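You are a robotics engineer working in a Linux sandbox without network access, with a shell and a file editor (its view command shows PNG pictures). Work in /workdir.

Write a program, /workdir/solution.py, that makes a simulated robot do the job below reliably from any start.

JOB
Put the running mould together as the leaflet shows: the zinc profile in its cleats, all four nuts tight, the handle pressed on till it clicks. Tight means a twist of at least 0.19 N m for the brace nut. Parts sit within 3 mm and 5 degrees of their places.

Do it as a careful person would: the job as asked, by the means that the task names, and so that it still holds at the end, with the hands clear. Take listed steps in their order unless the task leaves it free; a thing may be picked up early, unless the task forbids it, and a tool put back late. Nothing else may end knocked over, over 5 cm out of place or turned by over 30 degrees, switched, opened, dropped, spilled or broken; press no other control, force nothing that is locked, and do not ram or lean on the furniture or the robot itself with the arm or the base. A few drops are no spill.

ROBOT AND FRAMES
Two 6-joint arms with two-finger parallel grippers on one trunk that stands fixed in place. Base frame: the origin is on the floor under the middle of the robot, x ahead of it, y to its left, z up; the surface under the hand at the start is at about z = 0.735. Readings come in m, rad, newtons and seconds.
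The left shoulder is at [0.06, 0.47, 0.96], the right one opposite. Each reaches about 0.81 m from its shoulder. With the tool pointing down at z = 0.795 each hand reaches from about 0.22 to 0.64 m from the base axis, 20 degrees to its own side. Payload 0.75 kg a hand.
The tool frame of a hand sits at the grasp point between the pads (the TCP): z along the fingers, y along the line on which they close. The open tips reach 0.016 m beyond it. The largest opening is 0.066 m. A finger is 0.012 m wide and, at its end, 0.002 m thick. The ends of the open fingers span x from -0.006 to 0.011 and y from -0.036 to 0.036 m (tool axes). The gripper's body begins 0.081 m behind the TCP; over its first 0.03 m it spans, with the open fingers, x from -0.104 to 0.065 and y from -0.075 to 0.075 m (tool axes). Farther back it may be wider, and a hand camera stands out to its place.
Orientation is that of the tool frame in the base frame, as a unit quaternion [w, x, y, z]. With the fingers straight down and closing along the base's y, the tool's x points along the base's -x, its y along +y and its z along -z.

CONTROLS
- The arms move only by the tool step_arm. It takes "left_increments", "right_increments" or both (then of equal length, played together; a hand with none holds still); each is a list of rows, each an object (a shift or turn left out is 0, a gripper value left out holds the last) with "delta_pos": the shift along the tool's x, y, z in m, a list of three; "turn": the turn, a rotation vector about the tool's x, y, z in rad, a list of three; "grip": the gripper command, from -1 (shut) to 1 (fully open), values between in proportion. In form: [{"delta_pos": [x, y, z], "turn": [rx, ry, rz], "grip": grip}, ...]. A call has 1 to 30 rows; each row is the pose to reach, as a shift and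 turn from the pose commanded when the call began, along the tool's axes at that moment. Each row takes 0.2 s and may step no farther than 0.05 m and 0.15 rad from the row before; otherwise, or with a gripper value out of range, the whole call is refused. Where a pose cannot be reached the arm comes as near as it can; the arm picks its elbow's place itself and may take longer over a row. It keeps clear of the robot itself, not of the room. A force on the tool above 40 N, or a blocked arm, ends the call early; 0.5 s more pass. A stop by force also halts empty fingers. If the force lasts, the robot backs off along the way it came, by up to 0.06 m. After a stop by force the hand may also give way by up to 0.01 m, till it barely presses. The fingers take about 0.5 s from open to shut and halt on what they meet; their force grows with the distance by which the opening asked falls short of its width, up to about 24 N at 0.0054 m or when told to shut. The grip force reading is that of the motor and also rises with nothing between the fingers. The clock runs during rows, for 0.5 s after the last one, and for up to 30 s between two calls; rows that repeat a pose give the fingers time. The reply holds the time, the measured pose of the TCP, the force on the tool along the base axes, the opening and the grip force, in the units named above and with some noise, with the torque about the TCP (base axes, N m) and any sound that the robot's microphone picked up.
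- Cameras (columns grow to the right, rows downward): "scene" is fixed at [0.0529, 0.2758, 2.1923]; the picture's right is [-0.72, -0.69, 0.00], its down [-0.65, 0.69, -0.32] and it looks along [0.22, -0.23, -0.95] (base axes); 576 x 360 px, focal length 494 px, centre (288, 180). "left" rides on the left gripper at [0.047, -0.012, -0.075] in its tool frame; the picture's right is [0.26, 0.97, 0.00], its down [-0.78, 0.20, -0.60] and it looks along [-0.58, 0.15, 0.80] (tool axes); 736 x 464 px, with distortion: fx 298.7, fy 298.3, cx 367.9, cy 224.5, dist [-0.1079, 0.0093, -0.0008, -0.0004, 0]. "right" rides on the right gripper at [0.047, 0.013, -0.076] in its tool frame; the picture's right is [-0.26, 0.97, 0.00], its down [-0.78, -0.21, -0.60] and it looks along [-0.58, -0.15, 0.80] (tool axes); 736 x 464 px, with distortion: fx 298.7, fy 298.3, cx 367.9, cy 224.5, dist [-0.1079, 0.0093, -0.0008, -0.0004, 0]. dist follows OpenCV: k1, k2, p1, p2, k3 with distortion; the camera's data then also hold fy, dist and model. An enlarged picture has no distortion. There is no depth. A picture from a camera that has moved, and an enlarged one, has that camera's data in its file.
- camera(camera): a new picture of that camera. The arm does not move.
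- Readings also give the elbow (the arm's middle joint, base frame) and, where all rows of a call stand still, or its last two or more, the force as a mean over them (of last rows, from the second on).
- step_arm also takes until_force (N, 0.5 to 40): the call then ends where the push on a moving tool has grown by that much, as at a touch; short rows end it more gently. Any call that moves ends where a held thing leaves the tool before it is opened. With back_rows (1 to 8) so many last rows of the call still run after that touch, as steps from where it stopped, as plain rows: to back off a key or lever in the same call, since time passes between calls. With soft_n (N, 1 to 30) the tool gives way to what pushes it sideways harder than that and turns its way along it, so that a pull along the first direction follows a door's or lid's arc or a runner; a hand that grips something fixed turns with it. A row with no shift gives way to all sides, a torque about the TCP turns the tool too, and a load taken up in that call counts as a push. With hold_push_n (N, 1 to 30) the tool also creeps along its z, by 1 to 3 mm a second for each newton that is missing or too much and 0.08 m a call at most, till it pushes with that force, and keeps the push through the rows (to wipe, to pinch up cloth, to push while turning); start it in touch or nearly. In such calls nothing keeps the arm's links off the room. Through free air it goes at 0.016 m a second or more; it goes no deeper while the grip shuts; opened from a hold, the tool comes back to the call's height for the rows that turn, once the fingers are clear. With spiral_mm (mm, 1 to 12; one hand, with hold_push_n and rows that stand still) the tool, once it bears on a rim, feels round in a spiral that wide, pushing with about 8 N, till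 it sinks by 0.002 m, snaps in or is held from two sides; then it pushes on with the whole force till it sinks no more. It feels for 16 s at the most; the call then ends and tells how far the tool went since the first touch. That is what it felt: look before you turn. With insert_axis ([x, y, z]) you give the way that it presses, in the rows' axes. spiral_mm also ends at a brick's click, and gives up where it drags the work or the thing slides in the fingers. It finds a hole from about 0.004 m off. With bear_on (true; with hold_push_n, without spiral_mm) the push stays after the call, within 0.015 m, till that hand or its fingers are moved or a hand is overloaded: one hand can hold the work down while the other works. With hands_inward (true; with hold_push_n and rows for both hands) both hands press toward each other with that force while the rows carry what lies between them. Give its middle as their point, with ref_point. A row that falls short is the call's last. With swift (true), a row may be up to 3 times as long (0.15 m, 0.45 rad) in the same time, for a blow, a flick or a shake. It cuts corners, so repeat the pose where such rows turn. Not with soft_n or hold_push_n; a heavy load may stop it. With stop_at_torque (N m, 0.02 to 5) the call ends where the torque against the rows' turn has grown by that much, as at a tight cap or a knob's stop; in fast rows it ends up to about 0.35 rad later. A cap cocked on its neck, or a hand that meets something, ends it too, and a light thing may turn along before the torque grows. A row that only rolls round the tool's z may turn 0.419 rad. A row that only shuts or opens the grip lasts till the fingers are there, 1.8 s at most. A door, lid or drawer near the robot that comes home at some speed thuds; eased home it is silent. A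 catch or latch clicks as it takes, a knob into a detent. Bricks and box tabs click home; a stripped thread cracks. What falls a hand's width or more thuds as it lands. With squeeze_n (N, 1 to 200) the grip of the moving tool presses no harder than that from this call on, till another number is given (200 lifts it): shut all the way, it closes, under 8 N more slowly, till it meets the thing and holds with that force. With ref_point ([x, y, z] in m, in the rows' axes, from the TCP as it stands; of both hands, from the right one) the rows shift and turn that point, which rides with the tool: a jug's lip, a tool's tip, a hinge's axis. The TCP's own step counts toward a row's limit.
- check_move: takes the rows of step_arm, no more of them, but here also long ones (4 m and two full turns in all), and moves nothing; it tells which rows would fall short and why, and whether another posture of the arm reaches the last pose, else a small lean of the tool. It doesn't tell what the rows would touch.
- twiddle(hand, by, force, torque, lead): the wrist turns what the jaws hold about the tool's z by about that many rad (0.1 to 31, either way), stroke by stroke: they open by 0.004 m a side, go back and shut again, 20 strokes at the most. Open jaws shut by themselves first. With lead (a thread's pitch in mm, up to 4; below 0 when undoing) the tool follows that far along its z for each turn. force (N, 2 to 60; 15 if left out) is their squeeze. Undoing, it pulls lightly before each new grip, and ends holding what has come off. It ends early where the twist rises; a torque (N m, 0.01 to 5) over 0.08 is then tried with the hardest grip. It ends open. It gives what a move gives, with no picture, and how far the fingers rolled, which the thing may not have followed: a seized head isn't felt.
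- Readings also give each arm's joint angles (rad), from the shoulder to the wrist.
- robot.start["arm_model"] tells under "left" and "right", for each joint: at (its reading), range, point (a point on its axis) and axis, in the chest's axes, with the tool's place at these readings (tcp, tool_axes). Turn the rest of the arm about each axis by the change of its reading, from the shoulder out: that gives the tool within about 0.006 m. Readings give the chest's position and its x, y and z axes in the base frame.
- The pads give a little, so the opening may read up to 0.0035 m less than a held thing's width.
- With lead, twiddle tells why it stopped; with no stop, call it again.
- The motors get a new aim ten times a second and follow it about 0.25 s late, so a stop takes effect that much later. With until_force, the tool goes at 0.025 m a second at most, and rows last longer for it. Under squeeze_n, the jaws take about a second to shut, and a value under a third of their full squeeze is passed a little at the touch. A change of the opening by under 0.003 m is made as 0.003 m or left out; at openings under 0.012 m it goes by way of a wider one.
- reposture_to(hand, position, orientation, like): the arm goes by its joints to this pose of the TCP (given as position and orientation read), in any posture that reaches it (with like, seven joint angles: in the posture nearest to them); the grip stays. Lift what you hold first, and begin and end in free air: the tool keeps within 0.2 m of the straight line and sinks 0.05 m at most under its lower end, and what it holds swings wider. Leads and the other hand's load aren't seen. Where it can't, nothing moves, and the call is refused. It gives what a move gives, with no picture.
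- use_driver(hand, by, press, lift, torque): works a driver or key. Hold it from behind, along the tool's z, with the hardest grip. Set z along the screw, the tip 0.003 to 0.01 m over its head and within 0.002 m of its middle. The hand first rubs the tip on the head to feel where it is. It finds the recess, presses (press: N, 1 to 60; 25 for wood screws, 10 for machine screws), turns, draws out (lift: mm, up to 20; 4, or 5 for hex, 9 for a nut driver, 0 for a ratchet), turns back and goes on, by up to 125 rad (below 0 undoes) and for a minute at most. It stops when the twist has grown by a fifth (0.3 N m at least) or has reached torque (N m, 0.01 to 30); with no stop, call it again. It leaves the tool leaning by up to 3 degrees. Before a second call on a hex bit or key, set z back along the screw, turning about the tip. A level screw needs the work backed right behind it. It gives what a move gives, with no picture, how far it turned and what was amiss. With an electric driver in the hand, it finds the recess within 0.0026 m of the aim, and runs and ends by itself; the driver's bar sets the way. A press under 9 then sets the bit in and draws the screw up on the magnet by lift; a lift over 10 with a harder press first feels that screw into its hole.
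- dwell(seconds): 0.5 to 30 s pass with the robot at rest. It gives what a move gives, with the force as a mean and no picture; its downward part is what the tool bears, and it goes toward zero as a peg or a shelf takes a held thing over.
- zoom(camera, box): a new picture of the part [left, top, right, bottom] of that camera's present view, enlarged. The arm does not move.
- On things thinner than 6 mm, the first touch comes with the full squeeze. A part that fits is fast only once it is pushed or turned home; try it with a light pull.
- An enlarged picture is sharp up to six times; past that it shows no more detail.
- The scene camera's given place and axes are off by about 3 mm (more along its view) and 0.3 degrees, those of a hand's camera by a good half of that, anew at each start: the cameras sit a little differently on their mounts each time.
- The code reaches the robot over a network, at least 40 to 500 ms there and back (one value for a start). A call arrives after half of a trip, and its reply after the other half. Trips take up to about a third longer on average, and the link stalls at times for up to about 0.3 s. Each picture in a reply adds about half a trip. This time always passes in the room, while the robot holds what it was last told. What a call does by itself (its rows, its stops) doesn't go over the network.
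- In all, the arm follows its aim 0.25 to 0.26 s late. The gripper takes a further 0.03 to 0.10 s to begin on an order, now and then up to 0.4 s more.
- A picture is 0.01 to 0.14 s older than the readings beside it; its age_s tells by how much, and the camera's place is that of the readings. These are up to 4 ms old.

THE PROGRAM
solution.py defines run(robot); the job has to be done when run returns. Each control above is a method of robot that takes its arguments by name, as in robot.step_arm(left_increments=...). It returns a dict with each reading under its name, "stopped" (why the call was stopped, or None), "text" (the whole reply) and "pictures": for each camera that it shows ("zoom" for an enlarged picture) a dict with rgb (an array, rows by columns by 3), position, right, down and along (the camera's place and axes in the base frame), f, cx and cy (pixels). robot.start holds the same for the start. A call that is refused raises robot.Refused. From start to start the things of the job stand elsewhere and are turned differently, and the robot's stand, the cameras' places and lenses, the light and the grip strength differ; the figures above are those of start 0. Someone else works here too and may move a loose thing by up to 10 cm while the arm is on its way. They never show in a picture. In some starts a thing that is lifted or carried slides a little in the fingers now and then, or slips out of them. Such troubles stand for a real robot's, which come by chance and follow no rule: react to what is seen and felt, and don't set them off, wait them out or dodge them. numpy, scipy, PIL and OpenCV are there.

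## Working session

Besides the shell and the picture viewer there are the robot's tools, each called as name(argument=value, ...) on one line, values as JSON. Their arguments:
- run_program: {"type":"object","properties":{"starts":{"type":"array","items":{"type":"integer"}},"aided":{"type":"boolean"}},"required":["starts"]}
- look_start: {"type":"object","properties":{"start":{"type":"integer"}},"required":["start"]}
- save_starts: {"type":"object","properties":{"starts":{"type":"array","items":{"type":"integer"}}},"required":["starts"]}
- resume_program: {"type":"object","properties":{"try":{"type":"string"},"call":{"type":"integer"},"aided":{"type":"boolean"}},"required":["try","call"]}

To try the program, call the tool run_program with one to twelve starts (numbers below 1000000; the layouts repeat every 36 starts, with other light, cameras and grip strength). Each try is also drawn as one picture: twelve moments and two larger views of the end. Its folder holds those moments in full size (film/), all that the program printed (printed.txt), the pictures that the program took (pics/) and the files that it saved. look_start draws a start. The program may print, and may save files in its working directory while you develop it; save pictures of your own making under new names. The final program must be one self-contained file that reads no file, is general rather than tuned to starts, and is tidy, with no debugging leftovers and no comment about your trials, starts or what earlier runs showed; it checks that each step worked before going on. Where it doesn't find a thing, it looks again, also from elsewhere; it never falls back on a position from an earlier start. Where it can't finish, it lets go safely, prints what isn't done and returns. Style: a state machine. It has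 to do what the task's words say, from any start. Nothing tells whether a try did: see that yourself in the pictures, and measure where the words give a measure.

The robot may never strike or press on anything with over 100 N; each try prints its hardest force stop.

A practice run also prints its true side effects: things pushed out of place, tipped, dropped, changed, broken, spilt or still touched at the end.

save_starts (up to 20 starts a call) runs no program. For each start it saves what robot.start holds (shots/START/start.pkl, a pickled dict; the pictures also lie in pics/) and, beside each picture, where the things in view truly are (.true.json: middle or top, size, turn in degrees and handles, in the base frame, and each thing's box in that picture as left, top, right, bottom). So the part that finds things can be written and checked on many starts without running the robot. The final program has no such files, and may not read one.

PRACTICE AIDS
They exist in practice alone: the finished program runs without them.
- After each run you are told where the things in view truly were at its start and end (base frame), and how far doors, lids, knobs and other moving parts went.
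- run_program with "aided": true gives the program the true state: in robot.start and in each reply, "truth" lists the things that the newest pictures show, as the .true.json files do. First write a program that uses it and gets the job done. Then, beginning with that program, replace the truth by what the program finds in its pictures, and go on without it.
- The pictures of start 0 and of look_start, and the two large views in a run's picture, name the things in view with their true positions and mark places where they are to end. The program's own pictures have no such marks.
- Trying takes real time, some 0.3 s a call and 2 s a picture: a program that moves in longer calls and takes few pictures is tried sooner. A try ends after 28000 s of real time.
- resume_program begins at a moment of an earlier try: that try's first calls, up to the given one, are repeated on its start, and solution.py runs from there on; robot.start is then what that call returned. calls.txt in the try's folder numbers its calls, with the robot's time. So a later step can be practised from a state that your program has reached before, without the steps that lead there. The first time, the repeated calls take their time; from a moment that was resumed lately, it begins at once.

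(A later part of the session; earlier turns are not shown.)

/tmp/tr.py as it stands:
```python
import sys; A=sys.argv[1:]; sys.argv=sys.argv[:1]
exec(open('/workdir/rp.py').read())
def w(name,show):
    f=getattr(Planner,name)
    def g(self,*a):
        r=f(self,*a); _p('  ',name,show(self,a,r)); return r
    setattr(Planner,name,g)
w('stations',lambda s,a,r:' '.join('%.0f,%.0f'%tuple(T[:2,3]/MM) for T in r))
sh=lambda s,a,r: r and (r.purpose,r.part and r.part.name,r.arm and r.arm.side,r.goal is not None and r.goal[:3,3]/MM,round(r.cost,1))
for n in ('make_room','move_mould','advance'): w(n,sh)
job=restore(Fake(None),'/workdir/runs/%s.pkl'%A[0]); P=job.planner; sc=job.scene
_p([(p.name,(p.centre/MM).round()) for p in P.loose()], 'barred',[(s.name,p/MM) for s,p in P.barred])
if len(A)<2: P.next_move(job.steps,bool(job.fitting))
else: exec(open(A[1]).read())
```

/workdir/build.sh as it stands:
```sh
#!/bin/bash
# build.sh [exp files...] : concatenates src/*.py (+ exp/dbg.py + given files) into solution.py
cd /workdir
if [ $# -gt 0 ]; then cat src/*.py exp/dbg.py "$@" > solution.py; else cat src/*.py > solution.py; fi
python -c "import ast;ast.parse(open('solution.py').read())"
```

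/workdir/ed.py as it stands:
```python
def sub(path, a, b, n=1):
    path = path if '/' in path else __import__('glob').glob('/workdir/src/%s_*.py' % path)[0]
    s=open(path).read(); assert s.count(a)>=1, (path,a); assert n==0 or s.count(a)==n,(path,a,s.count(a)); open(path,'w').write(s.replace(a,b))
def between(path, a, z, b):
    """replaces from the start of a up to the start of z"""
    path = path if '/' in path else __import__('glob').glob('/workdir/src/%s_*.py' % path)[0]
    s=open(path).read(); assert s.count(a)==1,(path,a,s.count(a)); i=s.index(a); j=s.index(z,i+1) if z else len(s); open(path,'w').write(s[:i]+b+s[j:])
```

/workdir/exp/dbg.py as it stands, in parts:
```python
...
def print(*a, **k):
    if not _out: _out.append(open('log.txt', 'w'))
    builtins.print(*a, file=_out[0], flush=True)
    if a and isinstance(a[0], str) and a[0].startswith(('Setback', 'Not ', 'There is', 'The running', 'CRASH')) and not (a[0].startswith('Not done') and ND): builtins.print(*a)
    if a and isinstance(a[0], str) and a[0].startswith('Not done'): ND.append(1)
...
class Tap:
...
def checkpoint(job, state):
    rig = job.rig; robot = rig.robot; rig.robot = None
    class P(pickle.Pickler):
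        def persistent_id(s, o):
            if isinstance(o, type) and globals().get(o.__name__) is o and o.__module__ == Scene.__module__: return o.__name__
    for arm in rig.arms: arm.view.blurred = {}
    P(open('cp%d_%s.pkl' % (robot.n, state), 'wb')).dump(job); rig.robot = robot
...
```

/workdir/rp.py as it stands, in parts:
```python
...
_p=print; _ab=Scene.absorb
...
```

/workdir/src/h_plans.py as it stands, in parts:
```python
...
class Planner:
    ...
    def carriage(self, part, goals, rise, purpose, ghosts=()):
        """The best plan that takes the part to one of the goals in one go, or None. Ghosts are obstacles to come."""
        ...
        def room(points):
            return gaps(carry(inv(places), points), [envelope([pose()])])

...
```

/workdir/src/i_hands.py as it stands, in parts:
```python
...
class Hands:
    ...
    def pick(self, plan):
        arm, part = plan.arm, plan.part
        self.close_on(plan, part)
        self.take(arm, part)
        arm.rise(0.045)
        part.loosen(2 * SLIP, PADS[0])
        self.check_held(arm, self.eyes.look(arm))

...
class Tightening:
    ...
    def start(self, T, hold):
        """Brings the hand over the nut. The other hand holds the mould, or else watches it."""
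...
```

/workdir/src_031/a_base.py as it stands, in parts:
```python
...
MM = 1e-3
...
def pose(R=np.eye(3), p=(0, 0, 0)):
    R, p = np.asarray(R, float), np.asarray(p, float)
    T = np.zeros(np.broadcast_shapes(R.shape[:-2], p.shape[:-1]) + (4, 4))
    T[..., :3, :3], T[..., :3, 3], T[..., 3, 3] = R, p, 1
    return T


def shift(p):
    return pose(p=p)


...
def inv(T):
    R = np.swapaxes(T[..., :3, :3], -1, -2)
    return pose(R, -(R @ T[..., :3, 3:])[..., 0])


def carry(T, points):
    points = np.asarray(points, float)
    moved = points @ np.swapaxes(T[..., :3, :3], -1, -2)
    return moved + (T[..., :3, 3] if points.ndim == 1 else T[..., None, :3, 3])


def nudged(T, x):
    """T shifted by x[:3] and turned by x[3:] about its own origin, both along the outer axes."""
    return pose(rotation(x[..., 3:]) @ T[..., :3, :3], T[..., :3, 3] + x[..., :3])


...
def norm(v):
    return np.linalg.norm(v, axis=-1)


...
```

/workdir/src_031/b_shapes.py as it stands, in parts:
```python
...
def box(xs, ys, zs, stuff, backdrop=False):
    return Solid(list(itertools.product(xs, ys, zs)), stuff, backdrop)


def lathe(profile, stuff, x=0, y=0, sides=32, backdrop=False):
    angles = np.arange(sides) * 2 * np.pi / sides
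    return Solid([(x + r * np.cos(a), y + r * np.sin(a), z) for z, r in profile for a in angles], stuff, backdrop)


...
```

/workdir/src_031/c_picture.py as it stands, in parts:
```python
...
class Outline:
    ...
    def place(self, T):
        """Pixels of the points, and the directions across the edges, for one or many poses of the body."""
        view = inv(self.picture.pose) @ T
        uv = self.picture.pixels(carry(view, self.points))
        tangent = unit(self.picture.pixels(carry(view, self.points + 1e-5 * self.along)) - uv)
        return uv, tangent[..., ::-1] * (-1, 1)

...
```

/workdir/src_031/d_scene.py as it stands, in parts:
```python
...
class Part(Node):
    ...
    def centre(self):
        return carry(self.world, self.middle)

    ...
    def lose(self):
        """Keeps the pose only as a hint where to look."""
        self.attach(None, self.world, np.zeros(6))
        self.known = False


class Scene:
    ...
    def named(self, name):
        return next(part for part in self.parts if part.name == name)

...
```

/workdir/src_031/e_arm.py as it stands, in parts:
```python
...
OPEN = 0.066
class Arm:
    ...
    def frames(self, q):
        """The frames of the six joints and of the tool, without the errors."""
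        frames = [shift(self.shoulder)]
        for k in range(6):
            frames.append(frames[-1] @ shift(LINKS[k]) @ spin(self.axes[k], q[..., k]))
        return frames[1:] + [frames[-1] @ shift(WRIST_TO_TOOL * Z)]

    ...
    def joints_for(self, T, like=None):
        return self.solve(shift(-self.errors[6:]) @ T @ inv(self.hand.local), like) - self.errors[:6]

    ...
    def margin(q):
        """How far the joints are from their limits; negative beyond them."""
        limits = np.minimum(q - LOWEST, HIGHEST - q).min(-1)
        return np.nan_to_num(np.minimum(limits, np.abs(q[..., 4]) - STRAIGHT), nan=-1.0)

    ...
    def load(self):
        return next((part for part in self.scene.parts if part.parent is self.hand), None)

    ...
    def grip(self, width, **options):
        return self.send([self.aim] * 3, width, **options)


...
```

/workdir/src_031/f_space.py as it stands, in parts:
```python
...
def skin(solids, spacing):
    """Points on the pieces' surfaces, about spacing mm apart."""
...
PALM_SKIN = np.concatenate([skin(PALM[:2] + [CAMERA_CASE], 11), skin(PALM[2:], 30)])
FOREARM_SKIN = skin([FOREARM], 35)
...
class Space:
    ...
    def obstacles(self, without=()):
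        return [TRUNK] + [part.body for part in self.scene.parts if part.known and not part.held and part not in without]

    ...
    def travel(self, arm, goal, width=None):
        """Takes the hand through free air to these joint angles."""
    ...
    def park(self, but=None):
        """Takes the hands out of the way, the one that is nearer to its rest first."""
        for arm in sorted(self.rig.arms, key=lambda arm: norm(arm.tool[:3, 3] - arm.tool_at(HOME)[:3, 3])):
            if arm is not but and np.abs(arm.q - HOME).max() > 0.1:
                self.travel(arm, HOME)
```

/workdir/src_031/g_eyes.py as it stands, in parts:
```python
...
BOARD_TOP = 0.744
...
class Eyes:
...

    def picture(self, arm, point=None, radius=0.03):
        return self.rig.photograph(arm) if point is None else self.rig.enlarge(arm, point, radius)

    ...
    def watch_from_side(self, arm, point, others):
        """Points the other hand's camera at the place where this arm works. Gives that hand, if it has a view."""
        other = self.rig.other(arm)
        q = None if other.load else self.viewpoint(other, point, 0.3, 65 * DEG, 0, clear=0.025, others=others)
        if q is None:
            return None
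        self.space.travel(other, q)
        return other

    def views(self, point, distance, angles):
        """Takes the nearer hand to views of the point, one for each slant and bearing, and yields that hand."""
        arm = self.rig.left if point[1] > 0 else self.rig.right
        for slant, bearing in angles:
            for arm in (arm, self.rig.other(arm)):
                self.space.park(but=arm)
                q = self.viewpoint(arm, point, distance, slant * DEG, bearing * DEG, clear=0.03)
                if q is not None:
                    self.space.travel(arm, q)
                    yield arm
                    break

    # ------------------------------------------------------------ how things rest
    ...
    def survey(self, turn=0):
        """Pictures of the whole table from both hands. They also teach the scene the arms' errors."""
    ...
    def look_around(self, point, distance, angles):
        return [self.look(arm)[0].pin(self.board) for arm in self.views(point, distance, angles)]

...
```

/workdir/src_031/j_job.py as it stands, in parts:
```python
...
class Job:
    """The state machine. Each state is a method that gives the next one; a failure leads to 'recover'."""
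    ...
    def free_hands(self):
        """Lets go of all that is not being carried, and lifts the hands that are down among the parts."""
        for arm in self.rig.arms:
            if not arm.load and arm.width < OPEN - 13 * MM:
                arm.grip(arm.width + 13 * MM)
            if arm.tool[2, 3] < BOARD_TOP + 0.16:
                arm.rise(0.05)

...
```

resume_program(try="032_start138", call=79, aided=true)

```text
start 138: the program ran to its end; ended at 167 s after 3 calls; force stops 0; side effects: none; picture: runs/033_start138/film.png
truly, at the start (base frame, m): stock middle [0.486, -0.36, 0.797], turned -90.0 degrees; zinc profile middle [0.406, -0.335, 0.795], turned -90.0 degrees; pillar middle [0.563, 0.24, 0.774], turned -155.0 degrees; long brace middle [0.495, 0.26, 0.757], turned -89.0 degrees; pillar middle [0.317, -0.099, 0.774], turned 165.0 degrees; short brace middle [0.435, 0.26, 0.757], turned -92.0 degrees; brace nut middle [0.345, 0.365, 0.752], turned 148.0 degrees; brace nut middle [0.334, 0.419, 0.745], turned 114.0 degrees; brace nut middle [0.35, -0.387, 0.752], turned -27.0 degrees; brace nut middle [0.211, -0.3, 0.747], turned 113.0 degrees; red handle middle [0.296, -0.188, 0.758], turned 113.0 degrees; slipper middle [0.395, 0.03, 0.797], turned -90.0 degrees; running mould work board middle [0.4, -0.04, 0.749], turned -90.0 degrees; leaflet middle [0.714, -0.11, 0.868], turned -91.0 degrees
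truly, at the end (base frame, m): stock middle [0.486, -0.36, 0.797], turned -90.0 degrees; zinc profile middle [0.406, -0.335, 0.795], turned -90.0 degrees; pillar middle [0.563, 0.24, 0.774], turned -155.0 degrees; long brace middle [0.495, 0.26, 0.757], turned -89.0 degrees; pillar middle [0.317, -0.099, 0.774], turned 165.0 degrees; short brace middle [0.435, 0.26, 0.757], turned -92.0 degrees; brace nut middle [0.345, 0.365, 0.752], turned 148.0 degrees; brace nut middle [0.334, 0.419, 0.745], turned 114.0 degrees; brace nut middle [0.35, -0.387, 0.752], turned -27.0 degrees; brace nut middle [0.211, -0.3, 0.747], turned 113.0 degrees; red handle middle [0.296, -0.188, 0.758], turned 113.0 degrees; running mould work board middle [0.4, -0.04, 0.749], turned -90.0 degrees
goal [ -45.4  -37.   277.3   58.3  110.6 -230.6] [[ -9.3 -99.5   4.3  20.4]
 [-78.8  10.   60.8 -42. ]
 [-60.9   2.2 -79.3  88. ]]
right hand would fall short: row 1, 2 (row 1: the arm would meet the robot's body; short by 0.008 m and 0.052 rad; no clear posture reaches the last pose from here)
time: 167.2
left_position: [0.3524, 0.4697, 1.0736]
left_orientation: [0.024, -0.002, 1.0, 0.0]
left_wrist_force: [-2.7, 1.7, -1.6]
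left_moment: [-0.07, -0.09, -0.03]
left_width: 0.0661
left_grasp_force: 0.0
left_joint angles: [0.002, -0.251, 0.0, 1.798, 0.0, 1.548, 0.003]
left_elbow: [0.0429, 0.47, 1.2651]
right_position: [0.211, -0.4261, 0.8856]
right_orientation: [0.151, -0.675, 0.709, 0.139]
right_wrist_force: [-0.1, 1.3, 2.7]
right_moment: [-0.13, -0.14, -0.03]
right_width: 0.0661
right_grasp_force: 0.1
right_joint angles: [-0.244, -0.483, 0.0, 2.717, 0.478, 1.037, -2.042]
right_elbow: [-0.024, -0.4489, 1.253]
right hand out of reach, approached as far as the arm can: row 1 (row 1: the
```

```bash
cd /workdir && ./build.sh exp/job.py; cat > /tmp/s1.py <<'E'
R=job.rig.right
for q in ([-.244,-.483,2.717,.478,1.037,-2.042],[-.172,-.471,2.711,.445,1.018,-1.95]):
  q=np.array(q); T=R.frames(q)[-1]
  for nm,pts in (('palm',carry(T,PALM_SKIN)),('fore',carry(R.frames(q)[2],FOREARM_SKIN))):
    r=norm((pts-R.shoulder)[:,:2])
    for top in (.96,1.0,1.04): 
      ok=pts[:,2]<top
      if ok.any(): k=np.where(ok,r,9).argmin(); _p(nm,top,r[k]/MM,pts[k]/MM, carry(inv(T),pts[k])/MM)
E
OMP_NUM_THREADS=1 python /tmp/tr.py 032_start138/cp79_recover /tmp/s1.py | tail -n +2; sed -n 1,139p src/b_shapes.py
```

```text
palm 0.96 73.47439733434932 [ 133.3 -474.7  950.8] [ 21.5  75.  -81. ]
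palm 1.0 73.04489239150216 [ 132.8 -475.7  998.4] [   3.3   75.  -125. ]
palm 1.04 73.04489239150216 [ 132.8 -475.7  998.4] [   3.3   75.  -125. ]
fore 1.04 137.83388668081858 [ 188.6 -519.5 1031.9] [  27.7   16.9 -171.6]
palm 0.96 74.03353687179346 [ 133.9 -474.   949.5] [ 27.7  75.  -81. ]
palm 1.0 74.03353687179346 [ 133.9 -474.   949.5] [ 27.7  75.  -81. ]
palm 1.04 74.03353687179346 [ 133.9 -474.   949.5] [ 27.7  75.  -81. ]
fore 1.04 140.01181743528014 [ 194.  -510.5 1031.5] [  28.    14.9 -170.8]

# ---------------------------------------------------------------- shapes (drawn in mm)

COLOURS = {'wood': (205, 165, 108), 'batten': (180, 148, 98), 'board': (88, 80, 73), 'table': (185, 148, 95),
           'cleat': (150, 82, 42), 'zinc': (125, 125, 122), 'steel': (150, 148, 145), 'brass': (170, 135, 48),
           'red': (165, 40, 32), 'hole': (45, 28, 15), 'black': (30, 28, 24), 'paper': (225, 222, 215)}


class Solid:
    """A convex piece. Its edges are looked for in pictures unless it is only a backdrop."""

    def __init__(self, corners, stuff, backdrop=False):
        self.corners = np.array(corners, float) * MM
        self.stuff, self.backdrop = stuff, backdrop
        hull = ConvexHull(self.corners)
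        self.planes = hull.equations[np.unique(hull.equations.round(6), axis=0, return_index=True)[1]]
        ends, faces = [], []
        for i, (triangle, neighbours) in enumerate(zip(hull.simplices, hull.neighbors)):
            for k, j in enumerate(neighbours):
                if j > i and hull.equations[i, :3] @ hull.equations[j, :3] < 1 - 1e-8:
                    ends.append(np.delete(triangle, k))
                    faces.append([hull.equations[i], hull.equations[j]])
        self.ends, self.faces = self.corners[np.array(ends)], np.array(faces)
        self.sharp = angle_between(self.faces[:, 0, :3], self.faces[:, 1, :3]) > 28 * DEG
        self.triangles = self.corners[hull.simplices]
        self.centre = (self.corners.min(0) + self.corners.max(0)) / 2
        self.radius = norm(self.corners - self.centre).max()

    def hit(self, origin, rays):
        """Distance along each ray to the piece (inf for a miss), and the normal there."""
        slope = rays @ self.planes[:, :3].T
        slope[np.abs(slope) < 1e-12] = 1e-12
        t = -(self.planes[:, :3] @ origin + self.planes[:, 3]) / slope
        entering = np.where(slope < 0, t, -np.inf)
        face = entering.argmax(1)
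        enter = entering[np.arange(len(rays)), face]
        met = (enter < np.where(slope > 0, t, np.inf).min(1)) & (enter > 0)
        return np.where(met, enter, np.inf), self.planes[face, :3]


def box(xs, ys, zs, stuff, backdrop=False):
    return Solid(list(itertools.product(xs, ys, zs)), stuff, backdrop)


def lathe(profile, stuff, x=0, y=0, sides=32, backdrop=False):
    angles = np.arange(sides) * 2 * np.pi / sides
    return Solid([(x + r * np.cos(a), y + r * np.sin(a), z) for z, r in profile for a in angles], stuff, backdrop)


def plate(xs, top, undersides, stuff):
    """A plate in convex strips, each given by the (y, z) along its underside."""
    return [Solid([(x, y, z) for x in xs for y, z in under + [(under[0][0], top), (under[-1][0], top)]], stuff)
            for under in undersides]


def bore(z, outward, radius, x=0):
    return lathe([(z - 0.1 * outward, radius), (z + 0.02 * outward, radius)], 'hole', x, sides=16)


def stud(x, y):
    return lathe([(84, 3), (104.6, 3), (105.6, 2.1)], 'steel', x, y, 16)


def board_shape():
    solids = [box((-179.5, 179.5), (-450, 450), (-9, 0), 'board'),
              box((-193, 600), (-900, 900), (-40, -9), 'table', backdrop=True)]
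    solids += [box((10, 119.5), (y - 5, y + 5), (0, 8), 'batten') for y in (250.4, 350.4)]
    solids += [box((4.4 + s * 1.5, 4.4 + s * 9.5), (-370.4, -220.4), (0, 18), 'batten') for s in (-1, 1)]
    solids += [box((89.7 + s * 9.6, 89.7 + s * 17.4), (y - 6, y + 6), (0, 15), 'batten')
               for s in (-1, 1) for y in (-215.4, -420)]
    return solids + [lathe([(0, 3), (12, 3)], 'batten', -50, y, 12, backdrop=True) for y in (280, 360)]


def slipper_shape():
    solids = [box((-125, 125), (-25, 25), (0, 13), 'wood')]
    for s in (-1, 1):
        solids += [box((s * 9.7, s * 125), (-25, 25), (13, 23), 'wood'), stud(s * 100, 0),
                   lathe([(23, 3), (84, 3)], 'batten', s * 100, 0, 16)]
    return solids


def stock_shape():
    solids = plate((-9, 9), 84, [[(42, 0), (27.8, 0), (25.8, 3)], [(25.8, 13.3), (-25.8, 13.3)],
                                 [(-25.8, 3), (-27.8, 0), (-41.8, 0)], [(-41.8, 51), (-69.5, 51)],
                                 [(-69.5, 51), (-99.8, 26.3), (-130, 25.4)], [(-130, 25.4), (-156.3, 11.6)],
                                 [(-156.3, 0), (-182, 0)]], 'wood')
    solids += [stud(0, -100), stud(0, -158), lathe([(84, 4), (93.8, 4), (96, 2.5)], 'steel', 0, 5.5, 16)]
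    for outer, slot, lip in ((-27, -33.5, -39.8), (-173, -166.5, -160.2)):
        solids += [box((-9, -12.2), (outer, slot), (1, 84), 'cleat'), box((-12.2, -16.7), (outer, lip), (1, 81), 'cleat')]
    return solids


def zinc_shape():
    body = plate((-1, 1), 79, [[(-66, 3), (-64, 0), (-52, 0)], [(-52, 2), (-45, 2.3), (-40, 5), (-29, 13.3)],
                               [(-29, 13.3), (-16, 15.3)],
                               [(-16, 11), (-5, 11), (2, 11.8), (9, 13.5), (16, 16.5), (22, 20.5), (26, 25), (32.5, 41)],
                               [(32.5, 41), (53.7, 41)], [(53.7, 0), (64, 0), (66, 3)]], 'zinc')
    return body + [Solid([(x, y, z) for x in (-1, 1) for y, z in ((66, 79), (64.2, 101.6), (39.8, 101.6), (38, 79))], 'zinc')]


def brace_shape(half):
    arc = np.linspace(-np.pi / 2, np.pi / 2, 13)
    rim = [(s * (half + 11.2 * np.cos(a)), 11.2 * np.sin(a), z) for s in (-1, 1) for a in arc for z in (0, 10)]
    return [Solid(rim, 'wood')] + [bore(z, way, 3.6, s * half) for s in (-1, 1) for z, way in ((10, 1), (0, -1))]


def pillar_shape():
    return [lathe([(0, 11), (60.9, 11)], 'cleat'), bore(60.9, 1, 3.65), bore(0, -1, 3.65)]


def nut_shape():
    return [lathe([(5, 12.75), (16, 12.75)], 'brass'), lathe([(0, 7.9), (5, 7.9)], 'brass'),
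            bore(16, 1, 3.35), bore(0, -1, 3.35)]


def handle_shape():
    return [lathe([(0, 10.85), (14, 10.85)], 'red'), lathe([(14, 10.85), (25.2, 15.35), (35.1, 15.35), (41, 10.9)], 'red'),
            bore(0, -1, 4.1)]


def leaflet_shape():
    return [Solid([(x + t, y, z) for x, z in ((0, 0), (140, 262)) for t in (0, 4) for y in (-210, 210)], 'paper')]


def finger_shape(side):
    """One finger, with its pad on the plane y = 0 of the tool's frame."""
    pieces = [[(-3.5, 17, 0, 3), (9, 17, 0, 3), (-17, -58, 2, 21), (-15, -64, 2, 21), (24, -44, 1.5, 21), (0, -25, 1, 18)],
              [(23, -42, 1.5, 23), (30, -49, 1.5, 23), (32, -56, 1.5, 23), (26, -66, 1.5, 23), (-14, -64, 2, 23)],
              [(x, z, 2.5, 24) for x in (-14, 25) for z in (-62, -95)]]
    return [Solid([(x, side * y, z) for x, z, *ys in piece for y in ys], 'black', True) for piece in pieces]


FINGERS = {side: finger_shape(side) for side in (-1, 1)}
PALM = [box((-40, 40), (-75, 75), (-125, -81), 'black', True), box((-104, -40), (-32, 32), (-128, -81), 'black', True),
        lathe([(-235, 38), (-125, 38)], 'black', sides=12, backdrop=True)]
CAMERA_CASE = box((40, 80), (-40, 40), (-125, -68), 'black', True)
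FOREARM = lathe([(-30, 42), (335, 42)], 'black', sides=12, backdrop=True)
TRUNK = ([box((-300, 181), (-610, 610), (800, 837), 'black', True)], pose())  # the plate that both arms stand on
```

View /workdir/runs/032_start138/film/03_168s.png

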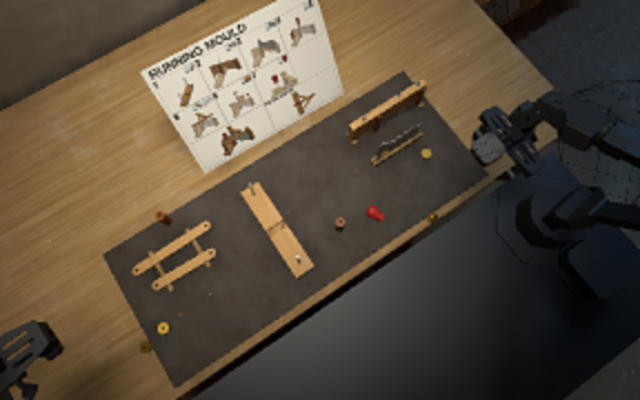

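```bash
cd /workdir && cat src/c_picture.py src/a_base.py; cat rp.py
```

```text
# ---------------------------------------------------------------- pictures

GAMMA = 1.2


class Picture:
    """A camera's picture with its lens. Its pose rides on the camera's estimate until it is pinned."""

    def __init__(self, data, arm):
        self.rgb, self.arm = np.asarray(data['rgb']), arm
        self.size = np.array(self.rgb.shape[1::-1])
        self.focal = np.array([data['f'], data.get('fy', data['f'])])
        self.centre = np.array([data['cx'], data['cy']]) - 0.5
        self.lens = np.array(data.get('dist', np.zeros(5)), float)
        u, _, vt = np.linalg.svd(np.array([data['right'], data['down'], data['along']], float).T)
        self.mount = inv(arm.reading @ shift(arm.lens_place)) @ pose(u @ vt, data['position'])
        self.anchor, self.blurred, self.blockers = arm.camera, {}, None

    @property
    def pose(self):
        return self.anchor.world @ self.mount

    def pin(self, node):
        """Ties the picture to a thing that stays put, so that it can be used after the arms have moved on."""
        self.blockers = [body for arm in self.arm.scene.arms for body in arm.bodies()]
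        self.anchor, self.mount, self.blurred = node, inv(node.world) @ self.pose, {}
        return self

    def pixels(self, points):
        """Pixels of points that are given in the camera's frame."""
        x, y = (points[..., k] / np.maximum(points[..., 2], 1e-4) for k in (0, 1))
        if self.lens.any():
            k1, k2, p1, p2, _ = self.lens
            r2 = np.minimum(x * x + y * y, 4.0)
            gain = 1 + k1 * r2 + k2 * r2 * r2
            x, y = (x * gain + 2 * p1 * x * y + p2 * (r2 + 2 * x * x), y * gain + p1 * (r2 + 2 * y * y) + 2 * p2 * x * y)
        return np.stack([x, y], -1) * self.focal + self.centre

    def project(self, points):
        return self.pixels(carry(inv(self.pose), points))

    def rays(self, uv):
        uv = np.atleast_2d(np.asarray(uv, float))
        points = np.c_[(uv - self.centre) / self.focal, np.ones(len(uv))]
        for _ in range(12 if self.lens.any() else 0):
            points[:, :2] += (uv - self.pixels(points)) / self.focal
        return unit(points) @ self.pose[:3, :3].T

    def inside(self, uv, margin=3):
        return np.all((uv > margin) & (uv < self.size - 1 - margin), -1)

    def sample(self, uv, blur=0.7):
        """Colours, lifted a little off black, at a two-dimensional array of pixels."""
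        if blur not in self.blurred:
            self.blurred[blur] = cv2.GaussianBlur(self.rgb.astype(np.float32), (0, 0), blur) + 12
        return cv2.remap(self.blurred[blur], uv.astype(np.float32), None, cv2.INTER_LINEAR,
                         borderMode=cv2.BORDER_REPLICATE)


def cast(bodies, origin, rays, beyond=0):
    """Distance and expected log colour of the first piece that each ray meets beyond a distance."""
    depth, colour = np.full(len(rays), np.inf), np.zeros((len(rays), 3))
    for solids, T in bodies:
        start, ways = carry(inv(T), origin), rays @ T[:3, :3]
        for solid in solids:
            to = solid.centre - start
            near = np.flatnonzero(to @ to - np.maximum(ways @ to, 0) ** 2 < solid.radius ** 2)
            if len(near):
                t, normal = solid.hit(start, ways[near])
                first = (t < depth[near]) & (t > beyond)
                light = 0.55 + 0.45 * np.maximum(normal[first] @ T[2, :3], -0.5)
                k = near[first]
                depth[k], colour[k] = t[first], np.outer(light, COLOURS[solid.stuff])
    return depth, np.log(colour + 12)


def tinted(step):
    """A step in log colour, with its hue counting for more than its brightness."""
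    return 2.0 * step - 1.3 * step.mean(-1, keepdims=True)


def likeness(step, expected):
    """A colour step's part along the expected one. As light and shade are unsure, reversed brightness counts too."""
    reversed_ = expected - 2 * expected.mean(-1, keepdims=True)
    return np.maximum(np.sum(step * expected, -1), 0.55 * np.sum(step * reversed_, -1))


class Outline:
    """Points on the visible edges of some bodies, in the first one's frame, with the step in colour across each."""

    def __init__(self, picture, bodies, others, most=260):
        self.picture, camera, T = picture, picture.pose, bodies[0][1]
        view, ends = inv(camera) @ T, []
        for solids, frame in bodies:
            eye = inv(frame) @ camera[:, 3]
            for solid in (solid for solid in solids if not solid.backdrop):
                front = solid.faces @ eye > 0
                shown = solid.ends[np.where(solid.sharp, front.any(1), front[:, 0] != front[:, 1])]
                ends.append(carry(inv(T) @ frame, shown.reshape(-1, 3)))
        a, b = np.concatenate(ends).reshape(-1, 2, 3).transpose(1, 0, 2)
        eye = inv(view)[:, 3]
        count = np.clip(norm(b - a) / norm(eye[:3] - (a + b) / 2) * picture.focal[0] / 3 + 0.7, 1, 600).astype(int)
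        edge = np.repeat(np.arange(len(a)), count)
        share = (np.arange(len(edge)) - np.repeat(np.cumsum(count) - count, count) + 0.5) / count[edge]
        self.points, self.along = a[edge] + (b - a)[edge] * share[:, None], unit(b - a)[edge]
        self.step = np.zeros_like(self.points)
        seen = carry(view, self.points)
        self.keep((seen[:, 2] > 0.02) & picture.inside(picture.pixels(seen), 5), (3 if len(bodies) == 1 else 5) * most)
        if len(self):
            uv, across = self.place(T)
            to = carry(T, self.points) - camera[:3, 3]
            rays = np.concatenate([unit(to), picture.rays(uv - 0.8 * across), picture.rays(uv + 0.8 * across)])
            depth, colour = (v.reshape((3, len(self)) + v.shape[1:]) for v in cast(bodies + others, camera[:3, 3], rays))
            self.step = tinted(colour[2] - colour[1])
            self.keep((depth[0] > norm(to) - 0.4 * MM) & (depth[1:].min(0) > norm(to) - 10 * MM)
                      & np.isfinite(depth[1:]).all(0) & (norm(self.step) > 0.12), most)

    def __len__(self):
        return len(self.points)

    def keep(self, mask, most):
        k = np.flatnonzero(mask)
        if len(k) > most:
            k = k[np.linspace(0, len(k) - 1, most).astype(int)]
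        self.points, self.along, self.step = self.points[k], self.along[k], self.step[k]

    def place(self, T):
        """Pixels of the points, and the directions across the edges, for one or many poses of the body."""
        view = inv(self.picture.pose) @ T
        uv = self.picture.pixels(carry(view, self.points))
        tangent = unit(self.picture.pixels(carry(view, self.points + 1e-5 * self.along)) - uv)
        return uv, tangent[..., ::-1] * (-1, 1)

    def scores(self, poses, gap):
        """How well each pose of the body agrees with the picture, looking gap pixels to both sides of the edges."""
        blur, scores = max(0.7, 2 ** np.floor(np.log2(gap / 2))), []
        for first in range(0, len(poses), 1000):
            uv, across = self.place(poses[first:first + 1000])
            step = tinted(np.log(self.picture.sample(uv + gap * across, blur) / self.picture.sample(uv - gap * across, blur)))
            agreement = likeness(step, unit(self.step)) / (norm(step) + 0.25)
            scores.append(np.mean(agreement * self.picture.inside(uv), -1))
        return np.concatenate(scores)

    def slopes(self, T):
        """Pixels that each point moves across its edge for a nudge of the body."""
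        uv, across = self.place(T)
        points = carry(T, self.points)
        g = np.sum((self.picture.project(points + 1e-6 * np.eye(3)[:, None]) - uv) * across, -1).T / 1e-6
        return np.c_[g, np.cross(points - T[:3, 3], g)]

    def match(self, T, reach):
        """How many pixels across its edge each point is seen, and how clearly."""
        uv, across = self.place(T)
        line = self.picture.sample(uv[:, None] + np.arange(-reach - 2, reach + 3)[:, None] * across[:, None])
        line = (line / line.mean(1, keepdims=True)) ** GAMMA / GAMMA
        response = likeness(tinted(line[:, 2:] - line[:, :-2]) / 2, unit(self.step)[:, None])
        steps, middle = np.arange(-reach, reach + 1), response[:, 1:-1]
        peak = (middle >= response[:, :-2]) & (middle >= response[:, 2:])
        k = np.where(peak, np.sqrt(np.maximum(middle, 0)) * np.exp(-0.6 * (steps / reach) ** 2), -1).argmax(1)
        rows = np.arange(len(k))
        a, b, c = (response[rows, k + i] for i in range(3))
        found = steps[k] + np.clip(0.5 * (a - c) / np.minimum(a - 2 * b + c, -1e-9), -0.5, 0.5)
        return found, np.where(peak[rows, k], np.clip((b - 0.012) / 0.04, 0, 1), 0)

"""Puts the running mould together with two soft-jointed arms and their hand cameras.

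Scene   keeps the pose of every part and the errors of both arms in one Kalman filter, fed by model edges.
Eyes    points the hand cameras and finds the parts.
Planner chooses grasps and paths that are in reach and clear of everything.
Job     is the state machine that goes through the leaflet's steps and checks each of them.
"""
import itertools
from collections import namedtuple

import cv2
import numpy as np
from scipy.spatial import ConvexHull
from scipy.spatial.transform import Rotation

MM = 1e-3
DEG = np.pi / 180
X, Y, Z = np.eye(3)


class Failed(Exception):
    """A step did not work out."""


# ---------------------------------------------------------------- poses (4 x 4, alone or stacked)

def pose(R=np.eye(3), p=(0, 0, 0)):
    R, p = np.asarray(R, float), np.asarray(p, float)
    T = np.zeros(np.broadcast_shapes(R.shape[:-2], p.shape[:-1]) + (4, 4))
    T[..., :3, :3], T[..., :3, 3], T[..., 3, 3] = R, p, 1
    return T


def shift(p):
    return pose(p=p)


def rotation(vector):
    vector = np.asarray(vector, float)
    return Rotation.from_rotvec(vector.reshape(-1, 3)).as_matrix().reshape(vector.shape + (3,))


def spin(axis, angle):
    return pose(rotation(np.multiply.outer(angle, axis)))


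def turn_of(T):
    return Rotation.from_matrix(T[..., :3, :3].reshape(-1, 3, 3)).as_rotvec().reshape(T.shape[:-2] + (3,))


def inv(T):
    R = np.swapaxes(T[..., :3, :3], -1, -2)
    return pose(R, -(R @ T[..., :3, 3:])[..., 0])


def carry(T, points):
    points = np.asarray(points, float)
    moved = points @ np.swapaxes(T[..., :3, :3], -1, -2)
    return moved + (T[..., :3, 3] if points.ndim == 1 else T[..., None, :3, 3])


def nudged(T, x):
    """T shifted by x[:3] and turned by x[3:] about its own origin, both along the outer axes."""
    return pose(rotation(x[..., 3:]) @ T[..., :3, :3], T[..., :3, 3] + x[..., :3])


def offset(T, goal):
    """The nudge that takes T to the goal."""
    return np.concatenate([goal[..., :3, 3] - T[..., :3, 3], turn_of(goal @ inv(T))], -1)


def norm(v):
    return np.linalg.norm(v, axis=-1)


def unit(v):
    return v / np.maximum(norm(v), 1e-12)[..., None]


def angle_between(a, b):
    return np.arccos(np.clip(np.sum(unit(a) * unit(b), -1), -1, 1))


def levelled(T):
    """T turned about its origin, the shortest way, until its z is vertical."""
    up = Z if T[2, 2] > 0 else -Z
    return nudged(T, np.r_[0, 0, 0, unit(np.cross(T[:3, 2], up)) * angle_between(T[:3, 2], up)])


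def heading(T):
    return np.arctan2(T[..., 1, 0], T[..., 0, 0])


def combinations(*values):
    return np.array(list(itertools.product(*values)), float).T


def sigmas(mm, deg):
    return np.r_[np.broadcast_to(mm, 3) * MM, np.broadcast_to(deg, 3) * DEG]

import glob,pickle,sys,time,json
for f in sorted(glob.glob('/workdir/src/*.py')): exec(compile(open(f).read(),f,'exec'))
_p=print; _ab=Scene.absorb
exec(open('/workdir/exp/dbg.py').read())
print=_p; Scene.absorb=_ab
class Fake:
    def __init__(s,start): s.start=start
def grid(ims,cols,out,sc=1):
    H=max(i.shape[0] for i in ims);W=max(i.shape[1] for i in ims)
    ims=[cv2.copyMakeBorder(i,0,H-i.shape[0],0,W-i.shape[1],0) for i in ims]
    while len(ims)%cols: ims.append(np.zeros_like(ims[0]))
    M=np.vstack([np.hstack(ims[k:k+cols]) for k in range(0,len(ims),cols)])
    if sc!=1: M=cv2.resize(M,None,fx=sc,fy=sc,interpolation=cv2.INTER_AREA)
    cv2.imwrite(out,M)
def replay(run):
    """yields (scene, rig, space, eyes, call name, picture) for every picture of a logged run; board found on the first"""
    L=pickle.load(open(f'/workdir/runs/{run}/log.pkl','rb'))
    scene,rig,space,eyes=make(Fake(L[0][2]))
    scene.things={}
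    for name,kw,o in L:
        for t in o.get('truth') or []: scene.things[tuple(t['centre'])]=t
    for name,(x,y,z,yaw) in START_PLACES.items():
        part=next(p for p in scene.parts if p.name==name)
        part.attach(eyes.board,shift(np.array([x,y,z])*MM)@spin(Z,yaw*DEG),sigmas((2,2,.05),(.03,1 if name=='zinc' else .03,1.5))); part.known=True
    for name,kw,o in L[1:]:
        for arm in rig.arms:
            if arm.side+'_position' in o: arm.read(o)
        if name in('camera','zoom'):
            arm=rig.left if kw['camera']=='left' else rig.right
            pic=Picture(o['pictures']['zoom' if name=='zoom' else arm.side],arm)
            if not eyes.board.known: eyes.find_board(pic)
            yield scene,rig,space,eyes,name,pic
RUNS=[f'012_start{k}' for k in (3,5,16,28,32,35)]
def dataset(run,DATA=[]):
    """scene with the board at (0,0,.744), pinned pictures, true small things"""
    if not DATA: DATA.append(pickle.load(open('/workdir/data.pkl','rb')))
    D,things,P=DATA[0][run]
    scene,rig,space,eyes=make(Fake(pickle.load(open('/workdir/shots/0/start.pkl','rb'))))
    B=shift((0,0,BOARD_TOP)); eyes.board.attach(None,B,sigmas(.01,.001)); eyes.board.known=True
    for p in scene.parts[1:]:
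        if p.name in P: p.attach(eyes.board,P[p.name],sigmas(.01,.001)); p.known=True
    pics=[]
    for d in D:
        pic=Picture.__new__(Picture); pic.__dict__.update({k:d[k] for k in('rgb','size','focal','centre','lens')})
        pic.arm=rig.left if d['side']=='left' else rig.right; pic.anchor=eyes.board; pic.mount=d['fixed']; pic.blurred={}; pic.name=d['name']
        pic.blockers=[b for T,F in zip(d['tools'],d['fore']) for b in [(FINGERS[s],B@T@shift(s*.033*Y)) for s in(-1,1)]+[(PALM,B@T),([FOREARM],B@F)]]
        pics.append(pic)
    small=[dict(t,at=t['rel']+B[:3,3]) for t in things if t['name'] in('pillar','brace nut','red handle','leaflet')]
    return scene,rig,space,eyes,pics,small
def thaw(run, calls):
    """yields (n, job, picture) with the scene as it was before that picture was absorbed"""
    import subprocess
    job=Job(Fake(pickle.load(open('/workdir/shots/%d/start.pkl'%(int(run.split('start')[1])%36),'rb')))); sc=job.scene
    f=open(f'/workdir/runs/{run}/frames.pkl','rb')
    while True:
        try: d=pickle.load(f)
        except EOFError: return
        if d['n'] not in calls: continue
        for m,s in zip(sc.members,d['nodes']):
            if isinstance(m,Node):
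                m.parent=None if s[0] is None else sc.members[s[0]]; m.local=s[1]
                if s[2] is not None: m.known=s[2]
            else: m.errors,m.q,m.remainder,m.width,m.shoulder,m.lens_place=s; m.correct(np.zeros(9))
        sc.covariance=d['cov'].astype(float)
        p=Picture.__new__(Picture); p.__dict__.update(d['pic']); p.arm=getattr(job.rig,d['side'].replace('scene','overhead')); p.anchor=p.arm.camera; p.blurred={}; p.blockers=None
        p.rgb=cv2.imread(subprocess.check_output(['/workdir/pf.py',run,str(d['n'])]).decode().strip())[:,:,::-1]
        yield d['n'],job,p
def zoom_at(run, n, job, wide):
    """the enlarged picture of call n, taken from the same place as the wide one"""
    import subprocess
    f=subprocess.check_output(['/workdir/pf.py',run,str(n)]).decode().strip(); d=json.load(open(f[:-3]+'json'))
    d['rgb']=cv2.imread(f)[:,:,::-1]; arm=wide.arm
    arm.reading=arm.frames(arm.q)[-1]@arm.remainder
    return Picture(d,arm)
```

```bash
cd /workdir && python - <<'E'
from ed import *
sub('b',"""TRUNK = ([box((-300, 181), (-610, 610), (800, 837), 'black', True)], pose())  # the plate that both arms stand on
""","""TRUNK = ([box((-300, 181), (-610, 610), (800, 837), 'black', True)]  # the plate that the arms stand on, and their feet
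         + [lathe([(837, 69), (1010, 69)], 'black', 60, y, 16, True) for y in (-470, 470)], pose())
""")
sub('g',"""                if q is not None:
                    self.space.travel(arm, q)
                    yield arm
                    break
""","""                if self.take_to(arm, q):
                    yield arm
                    break
""")
sub('g',"""        if q is None:
            return None
        self.space.travel(other, q)
        return other
""","""        return other if self.take_to(other, q) else None
""")
sub('g',"""                if q is not None:
                    self.space.travel(arm, q, OPEN)
                    picture""","""                if self.take_to(arm, q, OPEN):
                    picture""")
sub('g',"""    def picture(self, arm, point=None, radius=0.03):""","""    def take_to(self, arm, q, width=None):
        \"\"\"Takes an empty hand to a viewpoint, if there is one. Gives whether it got there.\"\"\"
        if q is None:
            return False
        try:
            self.space.travel(arm, q, width)
        except Failed:
            return False
        return True

    def picture(self, arm, point=None, radius=0.03):""")
E
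cat > exp/drops.py <<'E'

def run(robot):
    robot = Tap(robot); job = Job(robot); job.survey()
    P, H, E, sc = job.planner, job.hands, job.eyes, job.scene
    rng = np.random.default_rng(int(abs(robot.start['left_wrist_force'][0] * 1e4 + robot.start['pictures']['scene']['position'][0] * 1e6)))
    names = ['long brace', 'short brace'] + (['stock', 'zinc'] if rng.uniform() < .5 else ['zinc', 'stock'])
    for k, name in enumerate(names):
        part = sc.named(name)
        try:
            plan = P.carriage(part, (shift(0.05 * Z) @ part.world)[None], 0.01, 'ferry')
            if not plan: builtins.print('no plan', name); continue
            arm = plan.arm; job.space.park(but=arm); H.pick(plan)
            far = rng.uniform() < (.85 if k < 2 else .4)
            if far:
                for _ in range(60):
                    target = sc.named('slipper').place + np.r_[rng.normal(0, .05, 2), 0] if k < 2 else part.place + np.r_[rng.uniform(-.1, .03), rng.uniform(0, .3), 0]
                    goal = shift(np.r_[target[:2] - part.place[:2], rng.uniform(0.01, .09)]) @ nudged(part.world, np.r_[0, 0, 0, 0, 0, rng.normal(0, .5 if k < 2 else .1)])
                    T = goal @ inv(part.local); q = arm.joints_for(T, arm.q)
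                    if arm.margin(q) > 0 and job.space.room(arm, q[None], arm.width, job.space.obstacles(), carry(part.local, skin(part.solids, 10)))[0] > .012:
                        job.space.travel(arm, q); break
            part.lose(); arm.grip(arm.width + (5 if name != 'zinc' else 4) * MM); job.free_hands()
            point = np.r_[part.centre[:2], BOARD_TOP]
            pics = E.look_around(point, 0.33, ((15, 25), (35, -35), (35, 70)))
            tr = [t for t in robot.truth if name.split()[0] in t['name']]
            builtins.print(name, far, 'from', part.centre / MM, [(t['centre'], t['yaw'], t['tilt']) for t in tr])
            job.extra = pics, tr, name; checkpoint(job, name.split()[0])
        except Failed as e:
            builtins.print('failed', name, e); job.free_hands()
E
./build.sh exp/drops.py; python -c "
import json;d=json.load(open('/workdir/shots/0/pics/000_scene.true.json'));print(str(d)[:700])"
```

```text
{'time_s': 0.0, 'things': [{'name': 'stock', 'centre': [0.486, -0.36, 0.797], 'size': [0.224, 0.026, 0.106], 'yaw': -90.0, 'tilt': 0, 'foot_top_z': [0.744, 0.85], 'box': [301, 93, 325, 125]}, {'name': 'zinc profile', 'centre': [0.406, -0.335, 0.795], 'size': [0.132, 0.002, 0.102], 'yaw': -90.0, 'tilt': 2, 'foot_top_z': [0.744, 0.846], 'box': [327, 96, 357, 134]}, {'name': 'pillar', 'centre': [0.566, 0.154, 0.774], 'size': [0.022, 0.022, 0.061], 'yaw': 8.0, 'tilt': 0, 'foot_top_z': [0.744, 0.805], 'box': [188, 185, 199, 198]}, {'name': 'long brace', 'centre': [0.495, 0.26, 0.757], 'size': [0.21, 0.023, 0.01], 'yaw': -89.0, 'tilt': 0, 'foot_top_z': [0.752, 0.762], 'box': [158, 208, 211, 262]},
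```

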